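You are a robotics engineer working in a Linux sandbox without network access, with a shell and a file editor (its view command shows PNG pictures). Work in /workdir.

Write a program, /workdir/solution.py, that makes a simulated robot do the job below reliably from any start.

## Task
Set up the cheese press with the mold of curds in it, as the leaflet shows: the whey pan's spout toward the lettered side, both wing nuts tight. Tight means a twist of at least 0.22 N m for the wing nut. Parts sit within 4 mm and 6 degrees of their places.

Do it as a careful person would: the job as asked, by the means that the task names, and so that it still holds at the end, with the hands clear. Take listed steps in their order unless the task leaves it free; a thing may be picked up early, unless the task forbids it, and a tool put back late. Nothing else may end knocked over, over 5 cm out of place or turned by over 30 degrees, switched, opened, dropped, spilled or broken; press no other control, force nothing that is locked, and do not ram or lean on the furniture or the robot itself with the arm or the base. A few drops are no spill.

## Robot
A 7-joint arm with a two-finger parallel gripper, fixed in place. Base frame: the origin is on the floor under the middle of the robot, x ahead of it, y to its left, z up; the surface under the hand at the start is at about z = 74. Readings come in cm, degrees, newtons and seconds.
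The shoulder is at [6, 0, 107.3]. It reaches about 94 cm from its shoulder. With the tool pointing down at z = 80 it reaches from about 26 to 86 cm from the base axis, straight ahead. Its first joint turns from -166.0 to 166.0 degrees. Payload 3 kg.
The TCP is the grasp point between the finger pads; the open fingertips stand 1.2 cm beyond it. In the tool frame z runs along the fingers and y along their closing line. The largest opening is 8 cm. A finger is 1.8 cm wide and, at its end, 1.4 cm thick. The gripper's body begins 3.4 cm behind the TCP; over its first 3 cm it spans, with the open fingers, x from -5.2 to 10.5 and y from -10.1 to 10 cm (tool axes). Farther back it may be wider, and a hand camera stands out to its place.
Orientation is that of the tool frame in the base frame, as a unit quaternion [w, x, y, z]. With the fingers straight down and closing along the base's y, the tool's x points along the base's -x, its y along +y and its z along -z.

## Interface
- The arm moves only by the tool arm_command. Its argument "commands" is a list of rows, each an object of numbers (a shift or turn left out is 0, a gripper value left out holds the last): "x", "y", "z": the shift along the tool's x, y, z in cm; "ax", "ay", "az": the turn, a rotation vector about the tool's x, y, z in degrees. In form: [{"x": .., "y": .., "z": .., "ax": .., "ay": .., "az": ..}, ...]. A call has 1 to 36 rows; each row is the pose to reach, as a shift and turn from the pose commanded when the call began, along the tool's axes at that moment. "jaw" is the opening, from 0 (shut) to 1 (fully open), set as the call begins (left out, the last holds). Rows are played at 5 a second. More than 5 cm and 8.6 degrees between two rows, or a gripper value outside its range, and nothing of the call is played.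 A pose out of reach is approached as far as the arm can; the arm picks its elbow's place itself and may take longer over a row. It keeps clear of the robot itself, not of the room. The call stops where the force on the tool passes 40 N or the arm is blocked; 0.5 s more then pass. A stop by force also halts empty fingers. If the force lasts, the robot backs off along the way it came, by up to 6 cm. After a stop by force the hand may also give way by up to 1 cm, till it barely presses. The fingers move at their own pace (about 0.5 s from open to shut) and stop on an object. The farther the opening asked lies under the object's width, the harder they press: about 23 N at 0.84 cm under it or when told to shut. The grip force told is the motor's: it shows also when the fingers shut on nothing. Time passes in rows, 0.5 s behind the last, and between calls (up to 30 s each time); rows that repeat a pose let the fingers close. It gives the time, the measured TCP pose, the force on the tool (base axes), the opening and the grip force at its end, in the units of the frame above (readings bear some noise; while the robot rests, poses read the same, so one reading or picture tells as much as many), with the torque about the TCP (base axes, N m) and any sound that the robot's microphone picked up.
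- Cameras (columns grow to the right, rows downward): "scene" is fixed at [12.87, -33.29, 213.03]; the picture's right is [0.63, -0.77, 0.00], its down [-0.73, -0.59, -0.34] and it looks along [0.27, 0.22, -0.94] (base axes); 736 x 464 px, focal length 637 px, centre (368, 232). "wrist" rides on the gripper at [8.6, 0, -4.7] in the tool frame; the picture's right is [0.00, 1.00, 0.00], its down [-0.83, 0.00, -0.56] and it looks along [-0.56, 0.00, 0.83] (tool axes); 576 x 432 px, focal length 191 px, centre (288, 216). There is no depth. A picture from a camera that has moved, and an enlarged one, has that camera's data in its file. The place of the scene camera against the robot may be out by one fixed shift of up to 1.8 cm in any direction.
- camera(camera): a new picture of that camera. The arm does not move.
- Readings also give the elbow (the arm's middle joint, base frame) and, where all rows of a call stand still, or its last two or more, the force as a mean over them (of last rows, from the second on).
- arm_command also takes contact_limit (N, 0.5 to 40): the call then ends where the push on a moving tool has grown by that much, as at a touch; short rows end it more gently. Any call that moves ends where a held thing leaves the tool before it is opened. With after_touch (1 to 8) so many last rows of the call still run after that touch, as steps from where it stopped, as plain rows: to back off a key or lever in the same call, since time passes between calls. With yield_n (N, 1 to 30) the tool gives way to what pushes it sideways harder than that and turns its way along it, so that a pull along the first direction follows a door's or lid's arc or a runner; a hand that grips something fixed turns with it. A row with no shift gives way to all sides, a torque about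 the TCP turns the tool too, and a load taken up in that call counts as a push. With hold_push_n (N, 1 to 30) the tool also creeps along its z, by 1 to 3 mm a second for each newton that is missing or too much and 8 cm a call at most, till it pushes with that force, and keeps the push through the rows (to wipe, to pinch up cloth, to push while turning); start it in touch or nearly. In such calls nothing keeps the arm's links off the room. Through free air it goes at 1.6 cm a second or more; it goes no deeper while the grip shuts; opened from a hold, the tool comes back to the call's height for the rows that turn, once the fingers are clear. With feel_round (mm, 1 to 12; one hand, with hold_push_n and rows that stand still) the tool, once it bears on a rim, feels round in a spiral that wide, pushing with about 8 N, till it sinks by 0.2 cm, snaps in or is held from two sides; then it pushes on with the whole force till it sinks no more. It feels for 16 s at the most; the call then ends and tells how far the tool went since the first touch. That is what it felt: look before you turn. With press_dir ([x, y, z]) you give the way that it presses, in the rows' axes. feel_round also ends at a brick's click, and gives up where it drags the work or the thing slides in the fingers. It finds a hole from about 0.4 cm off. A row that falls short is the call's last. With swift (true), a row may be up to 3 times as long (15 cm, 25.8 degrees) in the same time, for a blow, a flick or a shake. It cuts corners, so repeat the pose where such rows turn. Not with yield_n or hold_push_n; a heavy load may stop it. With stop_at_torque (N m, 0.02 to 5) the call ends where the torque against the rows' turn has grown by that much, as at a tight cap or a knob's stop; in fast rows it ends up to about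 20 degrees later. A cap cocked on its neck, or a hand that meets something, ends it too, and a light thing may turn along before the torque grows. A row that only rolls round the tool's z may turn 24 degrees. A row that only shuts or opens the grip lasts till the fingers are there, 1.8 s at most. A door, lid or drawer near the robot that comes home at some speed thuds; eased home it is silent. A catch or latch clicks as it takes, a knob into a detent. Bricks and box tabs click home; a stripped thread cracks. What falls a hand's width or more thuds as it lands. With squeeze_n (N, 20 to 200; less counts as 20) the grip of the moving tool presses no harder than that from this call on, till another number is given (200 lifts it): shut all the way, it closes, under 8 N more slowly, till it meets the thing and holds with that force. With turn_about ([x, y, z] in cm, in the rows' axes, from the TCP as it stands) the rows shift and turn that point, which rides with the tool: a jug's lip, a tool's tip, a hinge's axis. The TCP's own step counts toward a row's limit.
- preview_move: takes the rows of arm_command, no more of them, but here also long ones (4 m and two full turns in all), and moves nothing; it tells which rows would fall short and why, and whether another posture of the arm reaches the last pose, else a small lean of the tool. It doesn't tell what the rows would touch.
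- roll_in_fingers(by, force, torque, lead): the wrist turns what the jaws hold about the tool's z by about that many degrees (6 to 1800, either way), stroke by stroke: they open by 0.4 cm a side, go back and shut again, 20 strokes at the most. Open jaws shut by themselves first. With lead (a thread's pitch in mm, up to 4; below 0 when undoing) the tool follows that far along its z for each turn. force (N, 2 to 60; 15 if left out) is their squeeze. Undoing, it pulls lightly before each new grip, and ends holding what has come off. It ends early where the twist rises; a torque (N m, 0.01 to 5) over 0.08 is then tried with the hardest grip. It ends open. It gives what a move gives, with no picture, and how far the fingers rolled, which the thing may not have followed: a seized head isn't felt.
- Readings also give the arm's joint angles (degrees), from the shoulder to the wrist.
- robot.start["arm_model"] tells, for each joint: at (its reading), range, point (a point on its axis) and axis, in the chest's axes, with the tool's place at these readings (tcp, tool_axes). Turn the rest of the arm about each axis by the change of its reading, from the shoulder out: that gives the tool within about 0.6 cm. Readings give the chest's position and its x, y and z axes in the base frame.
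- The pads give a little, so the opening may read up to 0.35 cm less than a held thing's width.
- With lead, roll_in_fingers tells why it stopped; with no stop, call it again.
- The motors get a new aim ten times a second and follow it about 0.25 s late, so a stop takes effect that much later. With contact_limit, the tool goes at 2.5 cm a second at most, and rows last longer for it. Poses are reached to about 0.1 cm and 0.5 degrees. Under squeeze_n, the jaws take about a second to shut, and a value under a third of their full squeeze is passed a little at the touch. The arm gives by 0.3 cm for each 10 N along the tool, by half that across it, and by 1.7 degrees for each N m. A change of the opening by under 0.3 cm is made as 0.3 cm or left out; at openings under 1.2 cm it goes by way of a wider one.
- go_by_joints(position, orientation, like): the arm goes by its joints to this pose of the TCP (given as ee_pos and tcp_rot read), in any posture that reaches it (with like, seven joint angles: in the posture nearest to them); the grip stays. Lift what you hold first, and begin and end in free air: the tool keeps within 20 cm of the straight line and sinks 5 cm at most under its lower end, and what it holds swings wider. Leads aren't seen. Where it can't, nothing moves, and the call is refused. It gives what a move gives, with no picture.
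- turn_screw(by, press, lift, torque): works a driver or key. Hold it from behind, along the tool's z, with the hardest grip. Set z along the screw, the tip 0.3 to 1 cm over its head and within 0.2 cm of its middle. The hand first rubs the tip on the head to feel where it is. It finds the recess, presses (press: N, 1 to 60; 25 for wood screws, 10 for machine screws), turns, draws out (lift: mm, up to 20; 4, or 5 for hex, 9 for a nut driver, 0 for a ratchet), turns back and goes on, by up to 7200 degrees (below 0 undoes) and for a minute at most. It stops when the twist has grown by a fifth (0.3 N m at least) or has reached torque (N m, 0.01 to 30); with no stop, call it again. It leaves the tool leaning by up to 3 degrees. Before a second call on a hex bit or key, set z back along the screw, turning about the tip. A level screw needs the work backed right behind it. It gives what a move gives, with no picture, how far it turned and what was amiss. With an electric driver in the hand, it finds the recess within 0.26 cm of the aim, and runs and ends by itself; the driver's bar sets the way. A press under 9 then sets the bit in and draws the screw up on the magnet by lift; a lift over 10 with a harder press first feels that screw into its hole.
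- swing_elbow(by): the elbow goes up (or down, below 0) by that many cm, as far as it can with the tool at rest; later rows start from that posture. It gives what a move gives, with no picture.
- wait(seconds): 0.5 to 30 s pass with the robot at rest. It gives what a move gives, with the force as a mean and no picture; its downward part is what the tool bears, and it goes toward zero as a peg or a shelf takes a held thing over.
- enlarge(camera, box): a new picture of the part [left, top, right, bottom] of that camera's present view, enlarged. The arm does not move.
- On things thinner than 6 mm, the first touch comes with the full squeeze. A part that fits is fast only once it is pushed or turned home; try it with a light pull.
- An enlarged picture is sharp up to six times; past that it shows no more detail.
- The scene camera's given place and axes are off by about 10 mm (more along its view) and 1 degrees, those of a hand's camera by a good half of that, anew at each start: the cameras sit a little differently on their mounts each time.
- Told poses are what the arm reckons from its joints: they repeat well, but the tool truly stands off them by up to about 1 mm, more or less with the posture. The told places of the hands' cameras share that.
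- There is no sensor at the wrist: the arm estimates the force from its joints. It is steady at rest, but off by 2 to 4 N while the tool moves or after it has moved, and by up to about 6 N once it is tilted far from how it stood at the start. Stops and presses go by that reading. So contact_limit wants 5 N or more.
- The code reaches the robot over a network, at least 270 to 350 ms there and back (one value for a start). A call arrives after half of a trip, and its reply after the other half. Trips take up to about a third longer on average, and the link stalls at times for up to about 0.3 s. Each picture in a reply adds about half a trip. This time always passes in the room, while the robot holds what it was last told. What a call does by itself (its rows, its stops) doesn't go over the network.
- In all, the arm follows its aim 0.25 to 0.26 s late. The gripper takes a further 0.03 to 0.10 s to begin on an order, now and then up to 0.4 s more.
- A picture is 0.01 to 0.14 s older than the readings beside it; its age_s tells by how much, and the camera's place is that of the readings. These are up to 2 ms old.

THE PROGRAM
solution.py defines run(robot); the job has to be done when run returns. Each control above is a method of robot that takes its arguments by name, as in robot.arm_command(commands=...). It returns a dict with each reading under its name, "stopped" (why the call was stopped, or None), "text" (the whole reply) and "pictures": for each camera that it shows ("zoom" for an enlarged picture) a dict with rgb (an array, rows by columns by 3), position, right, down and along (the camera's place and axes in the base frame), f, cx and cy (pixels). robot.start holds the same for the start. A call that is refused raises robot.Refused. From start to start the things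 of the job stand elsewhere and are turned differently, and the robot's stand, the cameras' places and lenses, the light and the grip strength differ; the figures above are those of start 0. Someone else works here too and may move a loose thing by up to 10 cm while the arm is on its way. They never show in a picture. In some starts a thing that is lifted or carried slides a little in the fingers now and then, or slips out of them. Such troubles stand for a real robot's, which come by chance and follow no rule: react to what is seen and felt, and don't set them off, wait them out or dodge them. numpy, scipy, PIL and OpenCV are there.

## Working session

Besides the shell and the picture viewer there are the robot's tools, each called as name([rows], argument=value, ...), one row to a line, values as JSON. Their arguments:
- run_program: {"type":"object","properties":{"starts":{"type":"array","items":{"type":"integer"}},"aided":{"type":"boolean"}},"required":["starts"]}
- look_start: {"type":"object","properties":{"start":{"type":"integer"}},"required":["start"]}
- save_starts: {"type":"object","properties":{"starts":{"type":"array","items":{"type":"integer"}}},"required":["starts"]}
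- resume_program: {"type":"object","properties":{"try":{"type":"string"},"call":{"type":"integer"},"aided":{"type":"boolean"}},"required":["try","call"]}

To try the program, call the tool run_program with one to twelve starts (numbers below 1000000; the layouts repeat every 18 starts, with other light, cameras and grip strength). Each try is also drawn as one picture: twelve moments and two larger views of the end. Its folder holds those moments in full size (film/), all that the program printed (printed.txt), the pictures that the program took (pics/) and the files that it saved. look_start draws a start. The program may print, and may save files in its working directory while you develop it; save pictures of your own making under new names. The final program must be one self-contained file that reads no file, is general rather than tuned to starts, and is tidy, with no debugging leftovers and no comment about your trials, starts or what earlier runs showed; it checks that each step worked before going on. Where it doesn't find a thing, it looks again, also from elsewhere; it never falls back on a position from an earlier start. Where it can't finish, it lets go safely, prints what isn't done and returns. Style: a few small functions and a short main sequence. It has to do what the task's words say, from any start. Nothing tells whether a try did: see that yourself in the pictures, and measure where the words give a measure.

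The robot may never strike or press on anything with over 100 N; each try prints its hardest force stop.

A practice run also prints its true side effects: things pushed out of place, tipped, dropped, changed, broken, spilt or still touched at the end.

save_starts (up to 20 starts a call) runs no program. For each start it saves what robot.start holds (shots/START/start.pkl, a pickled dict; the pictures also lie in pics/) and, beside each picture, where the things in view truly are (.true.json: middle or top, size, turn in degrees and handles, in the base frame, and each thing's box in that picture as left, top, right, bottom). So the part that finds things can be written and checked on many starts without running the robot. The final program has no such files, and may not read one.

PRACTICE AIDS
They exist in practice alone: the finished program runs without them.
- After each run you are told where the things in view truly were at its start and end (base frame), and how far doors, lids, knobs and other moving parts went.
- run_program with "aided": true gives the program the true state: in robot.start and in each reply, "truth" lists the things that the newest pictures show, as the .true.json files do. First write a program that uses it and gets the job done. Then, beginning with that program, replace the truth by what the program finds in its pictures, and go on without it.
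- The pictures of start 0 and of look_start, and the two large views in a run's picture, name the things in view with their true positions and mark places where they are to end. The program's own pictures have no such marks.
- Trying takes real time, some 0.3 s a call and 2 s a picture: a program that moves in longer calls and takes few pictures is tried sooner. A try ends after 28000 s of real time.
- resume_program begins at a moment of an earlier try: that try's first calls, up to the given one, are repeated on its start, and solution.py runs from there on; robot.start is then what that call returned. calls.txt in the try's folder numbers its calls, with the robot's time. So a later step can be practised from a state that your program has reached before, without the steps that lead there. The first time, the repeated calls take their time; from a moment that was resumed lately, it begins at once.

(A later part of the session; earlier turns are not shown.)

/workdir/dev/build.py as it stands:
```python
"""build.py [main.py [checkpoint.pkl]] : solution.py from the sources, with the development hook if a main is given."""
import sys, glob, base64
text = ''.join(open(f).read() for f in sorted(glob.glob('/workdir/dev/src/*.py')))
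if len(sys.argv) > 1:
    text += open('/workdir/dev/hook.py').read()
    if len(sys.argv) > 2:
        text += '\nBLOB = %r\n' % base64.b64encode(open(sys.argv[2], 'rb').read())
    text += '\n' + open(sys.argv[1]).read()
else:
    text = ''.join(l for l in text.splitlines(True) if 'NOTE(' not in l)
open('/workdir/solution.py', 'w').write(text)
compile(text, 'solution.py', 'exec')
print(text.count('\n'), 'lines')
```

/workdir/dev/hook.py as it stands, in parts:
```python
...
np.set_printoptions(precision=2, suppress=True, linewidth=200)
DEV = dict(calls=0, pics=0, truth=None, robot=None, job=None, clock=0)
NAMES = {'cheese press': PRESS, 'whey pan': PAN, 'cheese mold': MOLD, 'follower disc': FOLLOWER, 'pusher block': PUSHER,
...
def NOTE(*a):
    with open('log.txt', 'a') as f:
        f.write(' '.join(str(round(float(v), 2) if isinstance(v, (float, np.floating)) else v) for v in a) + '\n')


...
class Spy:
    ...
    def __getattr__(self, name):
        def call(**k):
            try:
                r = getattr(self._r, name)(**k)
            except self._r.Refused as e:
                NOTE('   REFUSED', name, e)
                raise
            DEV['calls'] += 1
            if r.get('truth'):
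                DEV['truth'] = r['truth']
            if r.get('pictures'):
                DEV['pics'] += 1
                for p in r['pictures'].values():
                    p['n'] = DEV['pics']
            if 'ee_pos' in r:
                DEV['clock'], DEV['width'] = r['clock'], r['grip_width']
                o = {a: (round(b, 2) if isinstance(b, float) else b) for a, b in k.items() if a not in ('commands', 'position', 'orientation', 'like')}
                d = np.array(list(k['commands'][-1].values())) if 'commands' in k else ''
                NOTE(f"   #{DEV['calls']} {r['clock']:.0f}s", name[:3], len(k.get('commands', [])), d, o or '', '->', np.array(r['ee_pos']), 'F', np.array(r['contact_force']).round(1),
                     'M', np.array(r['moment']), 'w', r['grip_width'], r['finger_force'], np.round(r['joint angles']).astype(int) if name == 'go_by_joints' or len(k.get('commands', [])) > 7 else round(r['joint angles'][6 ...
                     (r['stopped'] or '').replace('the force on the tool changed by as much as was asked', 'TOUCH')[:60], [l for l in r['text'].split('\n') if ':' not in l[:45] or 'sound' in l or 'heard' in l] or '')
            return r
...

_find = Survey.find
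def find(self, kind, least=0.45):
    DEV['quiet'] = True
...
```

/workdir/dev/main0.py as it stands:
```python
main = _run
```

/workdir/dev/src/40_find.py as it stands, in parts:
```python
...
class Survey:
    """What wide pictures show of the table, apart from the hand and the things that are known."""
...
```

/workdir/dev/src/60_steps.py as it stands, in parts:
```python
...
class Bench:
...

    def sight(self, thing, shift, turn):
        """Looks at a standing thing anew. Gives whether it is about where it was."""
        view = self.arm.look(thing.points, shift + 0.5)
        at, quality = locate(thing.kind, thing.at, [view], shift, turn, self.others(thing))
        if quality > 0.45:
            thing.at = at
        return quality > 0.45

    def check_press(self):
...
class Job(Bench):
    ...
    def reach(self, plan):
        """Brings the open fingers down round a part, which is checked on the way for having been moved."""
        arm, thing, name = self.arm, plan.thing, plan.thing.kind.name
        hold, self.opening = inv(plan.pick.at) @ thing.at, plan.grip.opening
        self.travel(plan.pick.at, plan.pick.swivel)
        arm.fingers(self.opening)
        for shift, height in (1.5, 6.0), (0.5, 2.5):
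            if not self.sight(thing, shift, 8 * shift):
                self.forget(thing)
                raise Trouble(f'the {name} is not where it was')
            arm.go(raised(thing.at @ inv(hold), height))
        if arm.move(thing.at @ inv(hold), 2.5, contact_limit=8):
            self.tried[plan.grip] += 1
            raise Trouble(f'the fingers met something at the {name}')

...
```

View /workdir/runs/021_start27/film.png

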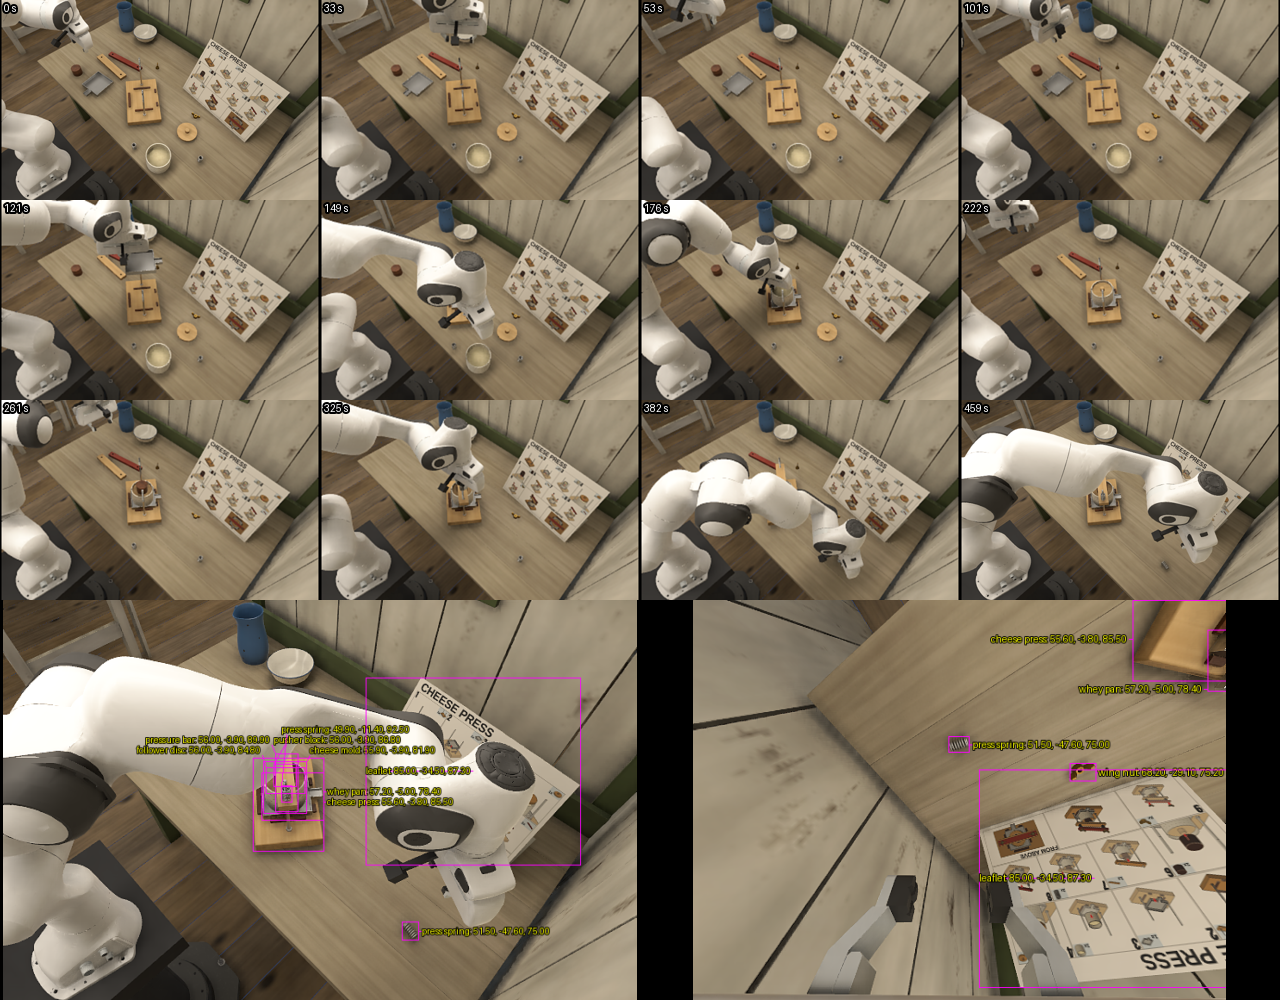

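```bash
cd /workdir/runs/021_start27 && sed -n 203,292p log.txt | cut -c1-250; cat calls.txt | sed -n 215,250p | cut -c1-200
```

```text
> reach spring g0 seat cost 0.0 sw 0
   #185 298s arm 3 [ 2.22 -0.02 -7.24 -0.   -0.    0.  ]  -> [ 55.63  -4.32 103.87] F [ 0.7 -0.6 -1.2] M [0.36 0.04 0.3 ] w 6.16 0.1 -45  
   #186 303s arm 18 [ 23.     6.24   7.14 -10.   -14.98  65.78]  -> [ 35.75 -19.25 103.77] F [-0.4  0.7 -1. ] M [0.03 0.07 0.22] w 6.16 0.1 [-11 -35 -22 155 -14  59  -6]  
   #187 304s go_ 0   -> [ 35.77 -19.22 103.64] F [ 0.4 -0.8  0.1] M [0.12 0.34 0.22] w 6.16 0.0 [-32 -32  -1 156   0  57 -18]  
   #188 306s arm 2 [0. 0. 0. 0. 0. 0.] {'jaw': 0.5} -> [ 35.77 -19.24 103.66] F [ 0.5 -1.1  0.1] M [0.16 0.34 0.22] w 3.96 0.1 -17  
 fit p84 press spring q 0.47 at [ 35.81 -19.07  74.  ] tilt 0.0 moved [-0.    0.04  0.    0.    0.    0.  ] err [0.11 0.13 0.  ] -0.0 true tilt 0
   #190 308s arm 8 [ 0.03  0.04 20.22  0.02  0.01 -0.09]  -> [ 35.67 -19.19  83.5 ] F [ 0.5 -0.4  0.4] M [0.01 0.22 0.35] w 3.96 0.1 [-31   0  -2 164   0  16 -18]  
 fit p85 press spring q 0.71 at [ 35.82 -19.16  74.  ] tilt 0.0 moved [0.01 0.01 0.   0.   0.   0.  ] err [0.12 0.04 0.  ] -0.0 true tilt 0
   #192 310s arm 2 [-0.12 -0.09  3.57  0.03  0.01 -0.08]  -> [ 35.85 -19.35  79.94] F [ 0.7 -0.7  1.1] M [0.03 0.13 0.21] w 3.96 0.0 -19  
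   #193 312s arm 6 [ 0.  -0.   2.5  0.  -0.  -0. ] {'contact_limit': 8} -> [ 35.81 -19.29  77.39] F [ 2.  -0.3 -0.1] M [0.13 0.25 0.25] w 3.96 0.0 -20  
   #194 314s arm 2 [0. 0. 0. 0. 0. 0.] {'jaw': 0.0} -> [ 35.81 -19.3   77.41] F [ 1.7 -0.7  1. ] M [0.07 0.29 0.28] w 1.98 29.7 -20  
   #195 315s arm 3 [ 0.  0. -3.  0. -0. -0.]  -> [ 35.77 -19.29  80.43] F [ 1.  -1.2 -0.7] M [0.31 0.17 0.14] w 1.98 30.5 -20  
 fit p86 press spring q 0.87 at [ 35.84 -19.2   77.  ] tilt 0.78 moved [-0.07 -0.04  0.   -0.15  0.76 -0.  ] err [0.14 0.1  0.  ] 0.0 true tilt 1
 fit p86 press spring q 0.88 at [ 35.87 -19.21  76.96] tilt 1.45 moved [ 0.45 -0.05 -0.28 -0.35  1.41  0.52] err [ 0.17  0.09 -0.04] -0.0 true tilt 1
> put spring g0 seat cost 0.0 sw 0 
   #197 318s arm 10 [  0.01   0.02 -26.01  -0.    -0.     0.  ]  -> [ 35.75 -19.24 106.49] F [-0.5  0.2 -1.8] M [-0.07  0.13  0.31] w 1.98 29.9 [-32 -34  -1 153   0  62 -18]  
   #198 321s arm 8 [-11.73  11.26   0.01   0.04  -0.01 -20.55]  -> [ 50.05 -11.37 106.42] F [ 0.2 -0.9 -0.4] M [0.09 0.13 0.05] w 1.98 30.4 [-21 -16   6 137   2  59 -21]  
 fit p87 press spring q 0.94 at [ 50.11 -11.26 103.01] tilt 0.39 moved [-0.06 -0.02  0.01 -0.19 -0.49  0.04] err [0.11 0.14 0.01] 0.0 true tilt 0
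 fit p87 press spring q 0.93 at [ 50.14 -11.26 102.99] tilt 0.48 moved [ 0.21 -0.02 -0.12 -0.14 -0.34  0.15] err [ 0.14  0.14 -0.01] -0.0 true tilt 0
 fit p88 cheese press q 0.93 at [55.98 -3.94 74.  ] tilt 0.0 moved [-0.05 -0.01  0.    0.    0.   -0.05] err [0.18 0.01 0.  ] -0.1 true tilt 0
   #201 323s arm 2 [ 0.14 -0.01  4.3   0.29 -0.27  0.  ]  -> [ 49.91 -11.4  102.12] F [-0.2 -0.7 -0.6] M [0.32 0.05 0.18] w 1.98 29.8 -21  
 fit p89 cheese press q 0.93 at [55.95 -3.93 74.  ] tilt 0.0 moved [-0.01  0.03  0.    0.    0.    0.02] err [0.15 0.03 0.  ] -0.1 true tilt 0
 fit p90 press spring q 0.93 at [ 49.96 -11.27  98.67] tilt 0.19 moved [-0.02 -0.   -0.01 -0.04  0.12  0.02] err [ 0.06  0.13 -0.03] -0.0 true tilt 0
 fit p90 press spring q 0.92 at [ 49.97 -11.27  98.67] tilt 0.26 moved [ 0.27 -0.   -0.16 -0.03  0.19  0.04] err [ 0.07  0.13 -0.03] 0.0 true tilt 0
   #204 325s arm 1 [ 0.02 -0.02  0.97 -0.01 -0.19  0.  ]  -> [ 49.91 -11.37 101.13] F [-0.3 -0.6  0.1] M [0.06 0.07 0.25] w 1.98 30.0 -21  
   #205 330s arm 18 [ 0.05  0.07  7.2  -0.   -0.   -0.  ] {'contact_limit': 7} -> [ 49.94 -11.42  94.26] F [ 0.8 -0.5  0.6] M [0.07 0.26 0.18] w 1.98 29.8 [-21  -4   6 145   0  39 -20] stopped in row 18: TOUCH; the commanded pose now lies on the 
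seat spring 0.02
   #206 332s arm 2 [0. 0. 0. 0. 0. 0.] {'jaw': 0.5} -> [ 49.94 -11.42  94.26] F [ 1.  -0.6 -0.5] M [0.09 0.23 0.18] w 4.0 0.1 -20  
   #207 333s arm 4 [-0.02 -0.04 -5.   -0.   -0.    0.  ]  -> [ 49.87 -11.39  99.25] F [ 0.3  0.5 -1.6] M [0.24 0.28 0.12] w 4.0 0.0 -21  
 fit p91 press spring q 0.84 at [ 50.02 -11.33  90.8 ] tilt 0.0 moved [-0.06  0.06  0.    0.    0.    0.  ] err [0.12 0.07 0.  ] -0.0 true tilt 0
== checkpoint install6 call 208 clock 333.1 real 300
> install 
> reach spring g0 seat cost 0.0 sw 0
   #209 335s arm 2 [-0.01 -0.04 -4.51  0.    0.    0.  ]  -> [ 49.85 -11.43 103.75] F [ 0.2  0.2 -0.5] M [-0.05  0.22  0.11] w 4.0 0.0 -21  
   #210 339s arm 15 [  1.11 -33.29   0.36  -0.48   0.33  35.47]  -> [ 52.05 -44.71 103.6 ] F [ 0.5  0.5 -0.2] M [-0.21  0.15  0.05] w 4.0 0.0 [-35  18 -10 100   4  63 -17]  
   #211 340s arm 2 [0. 0. 0. 0. 0. 0.] {'jaw': 0.5} -> [ 52.06 -44.67 103.62] F [ 0.5  0.6 -0.2] M [-0.22  0.15  0.05] w 4.0 0.0 -17  
 fit p92 press spring q 0.44 at [ 52.02 -44.43  74.  ] tilt 0.0 moved [ 0.03 -0.04  0.    0.    0.    0.  ] err [0.12 0.07 0.  ] -0.0 true tilt 0
!! 340.1 Again: the spring is not where it was. | truth [('press spring', [49.9, -11.4, 92.5], 0), ('press spring', [51.9, -44.5, 75.7], 0)]
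> recover
   #213 342s arm 2 [0. 0. 0. 0. 0. 0.] {'jaw': 0.5} -> [ 52.06 -44.67 103.61] F [ 0.6  0.6 -0.1] M [-0.22  0.15  0.05] w 4.0 0.1 -17  
> seek  
   #214 344s arm 5 [ 5.94  1.55 -8.3   0.44 -0.03 14.52]  -> [ 47.68 -40.41 111.91] F [ 0.4 -0.6 -1.8] M [ 0.22  0.1  -0.02] w 4.0 0.1 -1  
   #215 345s go_ 0   -> [ 47.67 -40.43 111.89] F [ 0.9 -0.5 -1.6] M [0.2  0.19 0.02] w 4.0 0.0 [-33   4 -12 106   1  70  -1]  
 FIND spring [ 52.   -44.36] 0 err 0.17
> reach spring g0 seat cost 0.0 sw 0
   #223 351s arm 5 [ -5.9    0.09   8.23   0.06   0.05 -14.08]  -> [ 51.89 -44.57 103.71] F [-0.4 -1.6 -1.5] M [0.14 0.21 0.18] w 4.0 0.0 -17  
   #224 352s go_ 0   -> [ 51.99 -44.44 103.67] F [-0.1 -0.5 -1. ] M [0.09 0.03 0.09] w 4.0 0.1 [-42  18  -2 100   1  62 -15]  
   #225 353s arm 2 [0. 0. 0. 0. 0. 0.] {'jaw': 0.5} -> [ 51.99 -44.44 103.65] F [-0.2 -0.5 -0.8] M [0.1  0.02 0.09] w 4.0 0.1 -15  
 fit p100 press spring q 0.46 at [ 52.02 -44.27  74.  ] tilt 0.0 moved [0.02 0.01 0.   0.   0.   0.  ] err [0.12 0.23 0.  ] -0.0 true tilt 0
   #227 356s arm 8 [-0.01  0.04 20.21  0.01 -0.16  0.16]  -> [ 51.98 -44.45  83.42] F [-0.7 -0.1 -0.3] M [-0.02  0.07  0.22] w 4.0 0.0 [-44  34   0 107   0  39 -14]  
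 fit p101 press spring q 0.7 at [ 52.   -44.41  74.  ] tilt 0.0 moved [ 0.08 -0.04  0.    0.    0.    0.  ] err [0.1  0.09 0.  ] -0.0 true tilt 0
   #229 358s arm 2 [-0.01 -0.09  3.51 -0.12  0.14  0.14]  -> [ 51.96 -44.53  79.99] F [ 0.   0.2 -1.2] M [-0.04  0.3   0.18] w 4.0 0.0 -14  
   #230 360s arm 6 [ 0.  -0.   2.5 -0.   0.  -0. ] {'contact_limit': 8} -> [ 51.92 -44.49  77.45] F [-0.5 -0.9  0.2] M [0.14 0.08 0.15] w 4.0 0.0 -14  
   #231 361s arm 2 [0. 0. 0. 0. 0. 0.] {'jaw': 0.0} -> [ 51.91 -44.49  77.46] F [-0.7 -1.   0.1] M [0.15 0.07 0.15] w 2.05 30.0 -14  
   #232 363s arm 3 [ 0. -0. -3.  0. -0. -0.]  -> [ 51.97 -44.51  80.46] F [ 0.7  0.5 -0.9] M [0.12 0.33 0.09] w 0.0 22.8 -14 stopped in row 3: the held thing left the tool; the commande 
!! 362.7 Again: the arm did not arrive (stopped in row 3: the held thing left the tool; the commanded pose is now the measured one). | truth []
> recover
   #233 364s arm 2 [0. 0. 0. 0. 0. 0.] {'jaw': 0.5} -> [ 51.98 -44.52  80.47] F [ 0.5  0.9 -0.9] M [0.09 0.31 0.09] w 4.0 0.0 -14  
   #234 367s arm 9 [ -0.01  -0.04 -23.23  -0.     0.     0.  ]  -> [ 51.92 -44.52 103.73] F [-0.3  0.3 -1.7] M [0.06 0.16 0.21] w 4.0 0.1 [-43  17  -2 100   0  62 -14]  
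> seek  
   #235 368s arm 5 [ 5.83  1.39 -8.25 -0.11  0.04 13.59]  -> [ 47.6  -40.37 111.91] F [-0.4 -0.2 -2.1] M [0.11 0.05 0.2 ] w 4.0 0.2 0  
 FIND spring [ 52.   -44.39] 0 err 0.15
> reach spring g0 seat cost 0.0 sw 0
   #243 374s arm 5 [ -5.99   0.06   8.28  -0.08   0.12 -13.88]  -> [ 51.98 -44.49 103.7 ] F [ 0.4  0.5 -0.9] M [-0.08  0.17  0.04] w 4.0 0.1 -15  
   #244 375s arm 2 [0. 0. 0. 0. 0. 0.] {'jaw': 0.5} -> [ 51.97 -44.48 103.67] F [ 0.1  0.  -1. ] M [0.03 0.07 0.06] w 4.0 0.0 -14  
 fit p109 press spring q 0.48 at [ 51.88 -44.32  74.  ] tilt 0.0 moved [ 0.01 -0.02  0.    0.    0.    0.  ] err [-0.02  0.18  0.  ] 0.0 true tilt 0
   #246 378s arm 8 [ 0.02 -0.03 20.22  0.02 -0.25 -0.1 ]  -> [ 51.94 -44.4   83.42] F [ 0.  -0.8 -0.5] M [0.18 0.2  0.09] w 4.0 0.0 [-43  34  -1 107   1  39 -14]  
 fit p110 press spring q 0.69 at [ 52.01 -44.44  74.  ] tilt 0.0 moved [ 0.03 -0.01  0.    0.    0.    0.  ] err [0.11 0.06 0.  ] 0.0 true tilt 0
   #248 380s arm 2 [-0.08 -0.09  3.52 -0.13  0.1  -0.11]  -> [ 51.95 -44.62  79.99] F [-0.2 -0.9 -0.4] M [0.12 0.12 0.19] w 4.0 0.0 -15  
   #249 382s arm 6 [ 0.  -0.   2.5  0.   0.  -0. ] {'contact_limit': 8} -> [ 51.95 -44.57  77.39] F [ 0.   0.5 -0.5] M [0.09 0.16 0.21] w 4.0 0.1 -15  
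   #250 383s arm 2 [0. 0. 0. 0. 0. 0.] {'jaw': 0.0} -> [ 51.95 -44.57  77.42] F [ 0.2  0.6 -0.3] M [0.05 0.17 0.22] w 1.98 29.6 -15  
   #251 385s arm 3 [-0.  0. -3. -0.  0.  0.]  -> [ 51.92 -44.55  80.38] F [-1.   0.  -2.5] M [ 0.02 -0.1   0.25] w 1.98 29.8 -15  
 fit p111 press spring q 0.71 at [ 52.08 -44.52  76.92] tilt 0.78 moved [-0.05 -0.04  0.08  0.06 -0.78  0.  ] err [ 0.18 -0.02 -0.08] -0.0 true tilt 0
 fit p111 press spring q 0.74 at [ 52.41 -44.75  76.82] tilt 5.45 moved [ 0.46 -0.03 -0.19  0.56 -5.42  0.46] err [ 0.51 -0.25 -0.18] -0.0 true tilt 0
> put spring g0 seat cost 0.0 sw 0 
   #253 387s arm 10 [ -0.09   0.17 -26.09  -0.    -0.    -0.  ]  -> [ 51.95 -44.51  90.84] F [ 0.7  0.8 -1.2] M [-0.02  0.29  0.26] w 0.0 23.3 [-43  27  -1 107   1  47 -15] stopped in row 5: the held thing left the tool; the commande 
!! 387.1 Again: the arm did not arrive (stopped in row 5: the held thing left the tool; the commanded pose is now the measured one). | truth []
> recover
   #254 389s arm 2 [0. 0. 0. 0. 0. 0.] {'jaw': 0.5} -> [ 51.96 -44.55  90.89] F [ 0.1  0.1 -0.7] M [0.06 0.18 0.36] w 4.0 0.1 -15  
   #255 390s arm 5 [ -0.05   0.09 -12.87  -0.     0.    -0.  ]  -> [ 51.95 -44.5  103.68] F [-0.2  0.2 -1.1] M [0.07 0.18 0.17] w 4.0 0.0 -15  
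> seek  
   #256 392s arm 5 [ 5.66  1.49 -8.23  0.45  0.19 13.96]  -> [ 47.69 -40.42 111.87] F [ 2.   0.3 -0.7] M [0.05 0.19 0.13] w 4.0 0.1 0  
 FIND spring [ 51.46 -46.65] 0 err 0.95
> reach spring g0 seat cost 0.0 sw 0
   #264 398s arm 5 [ -7.01  -2.01   8.23  -0.04   0.17 -13.83]  -> [ 51.42 -46.74 103.68] F [ 0.3 -0.3 -0.2] M [0.07 0.11 0.  ] w 4.0 0.0 -16  
   #265 399s arm 2 [0. 0. 0. 0. 0. 0.] {'jaw': 0.5} -> [ 51.42 -46.73 103.7 ] F [ 0.2 -0.3  0. ] M [0.11 0.1  0.03] w 4.0 0.0 -16  
 fit p119 press spring q 0.45 at [ 51.37 -47.06  74.  ] tilt 0.0 moved [ 0.03 -0.07  0.    0.    0.    0.  ] err [-0.13  0.54  0.  ] -0.0 true tilt 90
!! 399.3 Again: the spring is not where it was. | truth [('press spring', [49.9, -11.4, 92.5], 0), ('press spring', [51.5, -47.6, 75.0], 90)]
> recover
   #267 401s arm 2 [0. 0. 0. 0. 0. 0.] {'jaw': 0.5} -> [ 51.42 -46.73 103.7 ] F [0.  0.  0.1] M [0.08 0.09 0.03] w 4.0 0.1 -16  
215 344.9 s go_by_joints
216 345.2 s camera
217 345.6 s enlarge
218 346.1 s enlarge
219 346.5 s enlarge
220 347.0 s enlarge
221 347.4 s enlarge
222 347.9 s enlarge
223 350.6 s arm_command
224 351.9 s go_by_joints
225 353.1 s arm_command
226 353.4 s enlarge
227 356.1 s arm_command
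228 356.4 s enlarge
229 357.9 s arm_command
230 359.9 s arm_command
231 361.2 s arm_command
232 362.7 s arm_command
233 364.1 s arm_command
234 366.7 s arm_command
235 368.5 s arm_command
236 368.8 s camera
237 369.3 s enlarge
238 369.7 s enlarge
239 370.2 s enlarge
240 370.7 s enlarge
241 371.1 s enlarge
242 371.6 s enlarge
243 374.2 s arm_command
244 375.4 s arm_command
245 375.7 s enlarge
246 378.3 s arm_command
247 378.6 s enlarge
248 380.1 s arm_command
249 382.0 s arm_command
250 383.4 s arm_command
```

```bash
cd /workdir && cat dev/off.py dev/t3.py; sed -n 1,35p runs/021_start27/log.txt | cut -c1-200; ls runs/021_start27 | head -30; ls runs/021_start27/pics | head -12
```

```text
"""Offline access to the sources."""
import glob, pickle, json, os, sys
exec(''.join(open(f).read() for f in sorted(glob.glob('/workdir/dev/src/*.py'))))
np.set_printoptions(precision=2, suppress=True, linewidth=200)
NAMES = {'cheese press': PRESS, 'whey pan': PAN, 'cheese mold': MOLD, 'follower disc': FOLLOWER, 'pusher block': PUSHER,
         'pressure bar': PRESSURE_BAR, 'press spring': SPRING, 'top bar': TOP_BAR, 'wing nut': NUT}
KINDS = {k.name: k for k in NAMES.values()}
def true_pose(t):
    at = pose(*t['centre'][:2], t['foot_top_z'][0], rz=t['yaw'])
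    return at @ pose(0, {'cheese press': -0.25, 'whey pan': 1.65}.get(t['name'], 0))
def load_job(path):
    s = pickle.load(open(path, 'rb'))
    job = Job.__new__(Job)
    job.chain = Chain(s['start']); job.scenery = s['scenery']; job.held = None; job.hold = s['hold']
    job.things = [Thing(KINDS[n], at, seated) for n, at, seated in s['things']]
    job.press = next(t for t in job.things if t.kind is PRESS)
    return job, s
def picture(run, n):
    """The n-th picture (from 1) that the program took."""
    f = [x for x in sorted(glob.glob(f'/workdir/runs/{run}*/pics/*.png')) if '/000_' not in x][n - 1]
    p = json.load(open(f[:-4] + '.json')); p['rgb'] = cv2.imread(f)[..., ::-1].copy()
    return p
def fits(run):
    out = []
    with open(glob.glob(f'/workdir/runs/{run}*/fits.pkl')[0], 'rb') as f:
        while True:
            try: out.append(pickle.load(f))
            except EOFError: return out
def overlay(view, items, colour=(0, 255, 0)):
    im = np.ascontiguousarray(view.rgb[..., ::-1]).copy()
    for shape, at, others in items:
        pts, _ = view.edges(shape, at, others, 250)
        for u, v in view.pixels(apply(at, pts)):
            cv2.circle(im, (int(u * 16), int(v * 16)), 12, colour, -1, cv2.LINE_AA, 4)
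    return im
def survey(path):
    data, truth = pickle.load(open(path, 'rb'))
    uniq = []
    for t in truth:
        if not any(u['name'] == t['name'] and np.linalg.norm(np.subtract(u['centre'], t['centre'])) < 1 for u in uniq): uniq.append(t)
    return [View(p, np.eye(4), 8.0) for p in data], uniq
exec(open('/workdir/dev/off.py').read())
import time
def err(k,at,T):
    ts=[true_pose(t) for t in T if NAMES.get(t['name']) is k]
    if not ts: return f'({at[0,3]:.0f},{at[1,3]:.0f},{heading(at[:2,0]):.0f})'
    t=min(ts,key=lambda t:np.linalg.norm(t[:2,3]-at[:2,3])); d=np.linalg.norm(t[:2,3]-at[:2,3]); a=abs(wrap(heading(at[:2,0])-heading(t[:2,0]),k.period or 1e-9))
    return f'ok' if d<2 and a<12 else f'FLIP' if d<2.5 else 'NO'
LOG=[]
_l=locate
def locate(*a):
    r=_l(*a); LOG.append([r[1],r[0]]); return r
_c=Survey.colour_share
def cs(s,k,at):
    r=_c(s,k,at); LOG[-1].append(r); return r
Survey.colour_share=cs
_g=Survey.guesses
G=[]
def gs(s,k):
    G[:]=_g(s,k); return list(G)
Survey.guesses=gs
def rep(S,k,T):
    LOG.clear(); th=S.find(k,0.3 if k in(PRESS,LEAFLET) else 0.45)
    for l,g in zip(LOG,G): l[2]*=g[0]**.5*l[0]
    L=sorted(LOG,key=lambda l:-l[2])[:2]
    return th,f"{k.name[:5]}"+('' if th else '!!NONE')+' '+'|'.join(f'{q:.2f}/{c:.2f}{err(k,at,T)}' for q,at,c in L)
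for f in sys.argv[1:]:
    V,T=survey(f); t0=time.time()
    out=[rep(Survey(V[:1],[]),PRESS,T)[1]]
    mount=np.eye(4)
    at=true_pose(next(t for t in T if t['name']=='cheese press'))
    at=search(PRESS.shape,at,V,[1.5,1.5,0,0,0,4],0.4)
    for reach in 1.2,0.3: at,q=fit(PRESS.shape,at,V,[.05,.05,0,0,0,1],reach,mount=mount)
    known=[Thing(PRESS,at)]; S=Survey(V[:3],known)
    for k in [LEAFLET,PAN,MOLD,PRESSURE_BAR,TOP_BAR,FOLLOWER,PUSHER,NUT,NUT,SPRING,SPRING,SPRING,NUT]:
        th,s=rep(S,k,T); out.append(s)
        if th: known.append(th)
    print(f,round(time.time()-t0),'s;',';  '.join(out))
    sc=S.scenery(); pickle.dump(dict(scenery=sc,things=[(t.kind.name,t.at) for t in known],top=S.top),open(f.replace('sv_','found_'),'wb'))
    im=sample(V[0].rgb,chart_pixels(V[0],0))[...,::-1].copy(); im[~S.top]//=2
    for pts,c in [(sc,(0,0,255))]+[(apply(t.at,t.kind.shape.cloud[::7]),(0,255,0)) for t in known]:
        ij=((pts[:,:2]-CHART[0,0])/CELL).astype(int); ij=ij[(ij>=0).all(1)&(ij<AWAY.shape[::-1]).all(1)]; im[ij[:,1],ij[:,0]]=c
    cv2.imwrite(f.replace('sv_','map_').replace('pkl','png'),im)
   #1 1s arm 2 [-0.01  0.01 -2.9  -0.   -0.   -0.  ]  -> [ 45.82  26.05 103.74] F [ 0.4 -0.7 -1.7] M [0.11 0.21 0.02] w 7.99 0.0 33  
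   #2 4s arm 9 [  6.91  -7.03 -18.27   0.08   0.14 -30.  ]  -> [ 38.97  19.01 122.  ] F [ 0.2  0.6 -1. ] M [-0.03  0.22  0.11] w 7.99 0.1 [ 35 -32  -4 128  -2  84   2]  
 FIND press [56.91 -3.64] 51 err 1.16
   #10 16s arm 30 [ -4.19 -28.61  14.12 -21.66  11.71 122.44]  -> [ 56.86  -3.67 107.88] F [ 0.4  1.  -0.5] M [-0.05  0.02  0.03] w 7.99 0.0 [  9  -6 -19 124  20  65  75]  
   #11 18s go_ 0   -> [ 56.93  -3.73 108.02] F [ 0.4  0.  -1. ] M [0.16 0.1  0.03] w 7.99 0.1 [ -4  -5  -6 124  21  65  74]  
   #13 20s arm 5 [ -1.04  -0.02   2.88  -0.28 -19.76   0.18]  -> [ 56.92  -3.67 104.94] F [0.4 0.4 0.5] M [0.05 0.09 0.21] w 7.99 0.1 90  
   #15 26s arm 20 [ -0.08  -0.02  -0.99   0.27   0.02 -90.29]  -> [ 56.89  -3.78 105.92] F [-0.5 -0.3 -0.6] M [ 0.09 -0.01  0.17] w 7.99 0.1 [  1  -6  -5 127   0  59   0]  
   #17 28s arm 7 [ 0.02  0.01 -2.02  0.24 25.08  0.13]  -> [ 56.78  -3.77 107.89] F [-0.3 -0.8 -0.8] M [0.21 0.08 0.02] w 7.99 0.0 0  
   #19 32s arm 15 [  2.91  -0.04  -6.43   9.32 -23.62 -44.25]  -> [ 56.92  -3.74 115.02] F [-0.4  0.5 -1.1] M [0.16 0.07 0.08] w 7.99 0.1 [ -6  -9   1 117   0  72 -45]  
   #21 36s arm 11 [  0.03  -0.    10.07   0.32  -0.13 -45.13]  -> [ 56.85  -3.73 104.93] F [ 1.1 -1.4  0.1] M [0.11 0.21 0.19] w 7.99 0.0 [ -3  -5  -1 128   0  57 -90]  
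   #23 38s arm 6 [ 0.02 -0.   -3.02  0.12 20.2   0.02]  -> [ 56.88  -3.79 107.91] F [ 0.5  0.2 -0.6] M [0.02 0.21 0.24] w 7.99 0.1 -74  
   #25 44s arm 22 [ -0.68   0.01   1.86  13.93 -16.79 -79.2 ]  -> [ 56.82  -3.8  105.94] F [-0.2 -0.6  0.3] M [-0.09 -0.03  0.11] w 7.99 0.0 [   1   -6   -5  127   -1   58 -170]  
 fit p15 cheese press q 0.94 at [55.95 -3.91 74.  ] tilt 0.0 moved [-0.82  0.57  0.    0.    0.    0.41] err [0.16 0.05 0.  ] -0.1 true tilt 0 mount [ 0.46 -0.87 -0.41  0.15 -0.18 -0.32]
 fit p15 cheese press q 0.94 at [55.95 -3.91 74.  ] tilt 0.0 moved [ 0. -0.  0.  0.  0.  0.] err [0.16 0.05 0.  ] -0.1 true tilt 0 mount [ 0.45 -0.88 -0.41  0.15 -0.18 -0.33]
 fit p15 cheese press q 0.94 at [55.95 -3.91 74.  ] tilt 0.0 moved [-0.  0.  0.  0.  0. -0.] err [0.16 0.05 0.  ] -0.1 true tilt 0 mount [ 0.45 -0.88 -0.41  0.15 -0.18 -0.32]
 fit p15 cheese press q 0.61 at [55.94 -3.91 74.  ] tilt 0.0 moved [ 0.   -0.01  0.    0.    0.    0.05] err [0.15 0.05 0.  ] 180.0 true tilt 0 mount [ 0.45 -0.88 -0.4   0.16 -0.16 -0.35]
> find_parts
   #27 53s arm 29 [-21.83 -16.3  -16.08  -0.07  -0.22 138.21]  -> [ 39.64  17.31 122.06] F [ 0.7  0.5 -1.6] M [0.09 0.33 0.11] w 7.99 0.0 [ -6 -37  24 128  14  86 -15]  
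   #28 55s go_ 0   -> [ 39.63  17.42 121.92] F [ 0.6 -0.5 -0.5] M [0.22 0.22 0.32] w 7.99 0.3 [ 27 -32   0 128   0  84   0]  
   #36 61s arm 9 [  5.79 -20.1   -0.05   0.08  -0.01  32.15]  -> [ 43.79  -3.09 122.02] F [ 0.5  1.2 -0.4] M [-0.02  0.14  0.03] w 7.99 0.1 [ 11 -33 -12 128  -6  84   6]  
   #37 62s go_ 0   -> [ 43.84  -3.06 121.94] F [ 0.1  0.5 -0.8] M [0.01 0.14 0.16] w 7.99 0.0 [ -4 -32   0 128   0  84   0]  
   #45 68s arm 9 [  5.75 -20.16  -0.02   0.09   0.17  31.93]  -> [ 36.53 -22.82 121.94] F [ 0.9 -0.3 -0.7] M [0.18 0.12 0.26] w 7.99 0.0 [-19 -33 -13 128  -7  85   7]  
   #46 70s go_ 0   -> [ 36.47 -22.68 121.97] F [ 0.2  0.3 -1.2] M [0.02 0.17 0.02] w 7.99 0.1 [-35 -32  -1 128  -1  84   0]  
 FIND leaflet [ 83.25 -34.26] -96 err 99.0
 FIND whey pan [46.79 22.66] -84 err 0.17
 FIND mold NONE
 FIND pressure bar [60.19 27.77] 87 err 0.2
 FIND top bar [68.75 25.3 ] 100 err 0.27
 FIND follower disc [ 58.42 -31.57] 0 err 0.13
 FIND pusher block [43.88 38.26] 0 err 0.24
 FIND wing nut [78.98  8.1 ] 43 err 0.18
 FIND wing nut [ 68.33 -29.08] 102 err 0.13
 FIND spring [ 51.99 -44.52] 0 err 0.09
 FIND spring [ 35.82 -19.12] 0 err 0.14
== checkpoint find_parts0 call 53 clock 69.8 real 75
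calls.txt
cp_find_parts0.pkl
cp_install1.pkl
cp_install2.pkl
cp_install3.pkl
cp_install4.pkl
cp_install5.pkl
cp_install6.pkl
film
film.png
fits.pkl
log.txt
ov084_060_spring.jpg
ov092_071_spring.jpg
ov100_072_spring.jpg
ov109_074_spring.jpg
ov119_078_spring.jpg
ov127_079_spring.jpg
ov149_080_spring.jpg
ov157_081_spring.jpg
pics
printed.txt
solution.py
truth_end.pkl
000_scene.json
000_scene.png
000_wrist.json
000_wrist.png
003_wrist.json
003_wrist.png
004_zoom.json
004_zoom.png
005_zoom.json
005_zoom.png
006_zoom.json
006_zoom.png
```

```bash
cd /workdir && python3 - <<'E'
s=open('dev/src/60_steps.py').read()
s=s.replace("""    def sight(self, thing, shift, turn):""","""    def sight(self, thing, shift, turn, least=0.45):""")
s=s.replace("""        if quality > 0.45:
            thing.at = at
        return quality > 0.45
""","""        if quality > least:
            thing.at = at
        return quality > least
""")
s=s.replace("""        for shift, height in (1.5, 6.0), (0.5, 2.5):
            if not self.sight(thing, shift, 8 * shift):""","""        for shift, least, height in (1.5, 0.33, 6.0), (0.5, 0.5, 2.5):
            if not self.sight(thing, shift, 8 * shift, least):""")
open('dev/src/60_steps.py','w').write(s)
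s=open('dev/hook.py').read()
s=s.replace("""_find = Survey.find
""","""_sinit = Survey.__init__
def _si(self, views, known):
    DEV['sv'] = DEV.get('sv', 0) + 1
    pickle.dump(dict(views=[dict(jpg=cv2.imencode('.png', v.rgb)[1], told=v.told, at=v.at, f=v.f, centre=v.centre) for v in views], width=DEV.get('width', 8),
                     known=[(t.kind.name, t.at) for t in known], truth=list(DEV['all'].values())), open(f"sv{DEV['sv']}.pkl", 'wb'))
    NOTE(' SURVEY', DEV['sv'])
    _sinit(self, views, known)
Survey.__init__ = _si
_find = Survey.find
""")
s=s.replace("""                DEV['truth'] = r['truth']
""","""                DEV['truth'] = r['truth']
                DEV['all'].update({(t['name'], *np.round(t['centre'][:2])): t for t in r['truth']})
""")
s=s.replace("DEV = dict(calls=0,","DEV = dict(all={}, calls=0,")
open('dev/hook.py','w').write(s)
E
python3 dev/build.py dev/main0.py
```

```text
1385 lines
```

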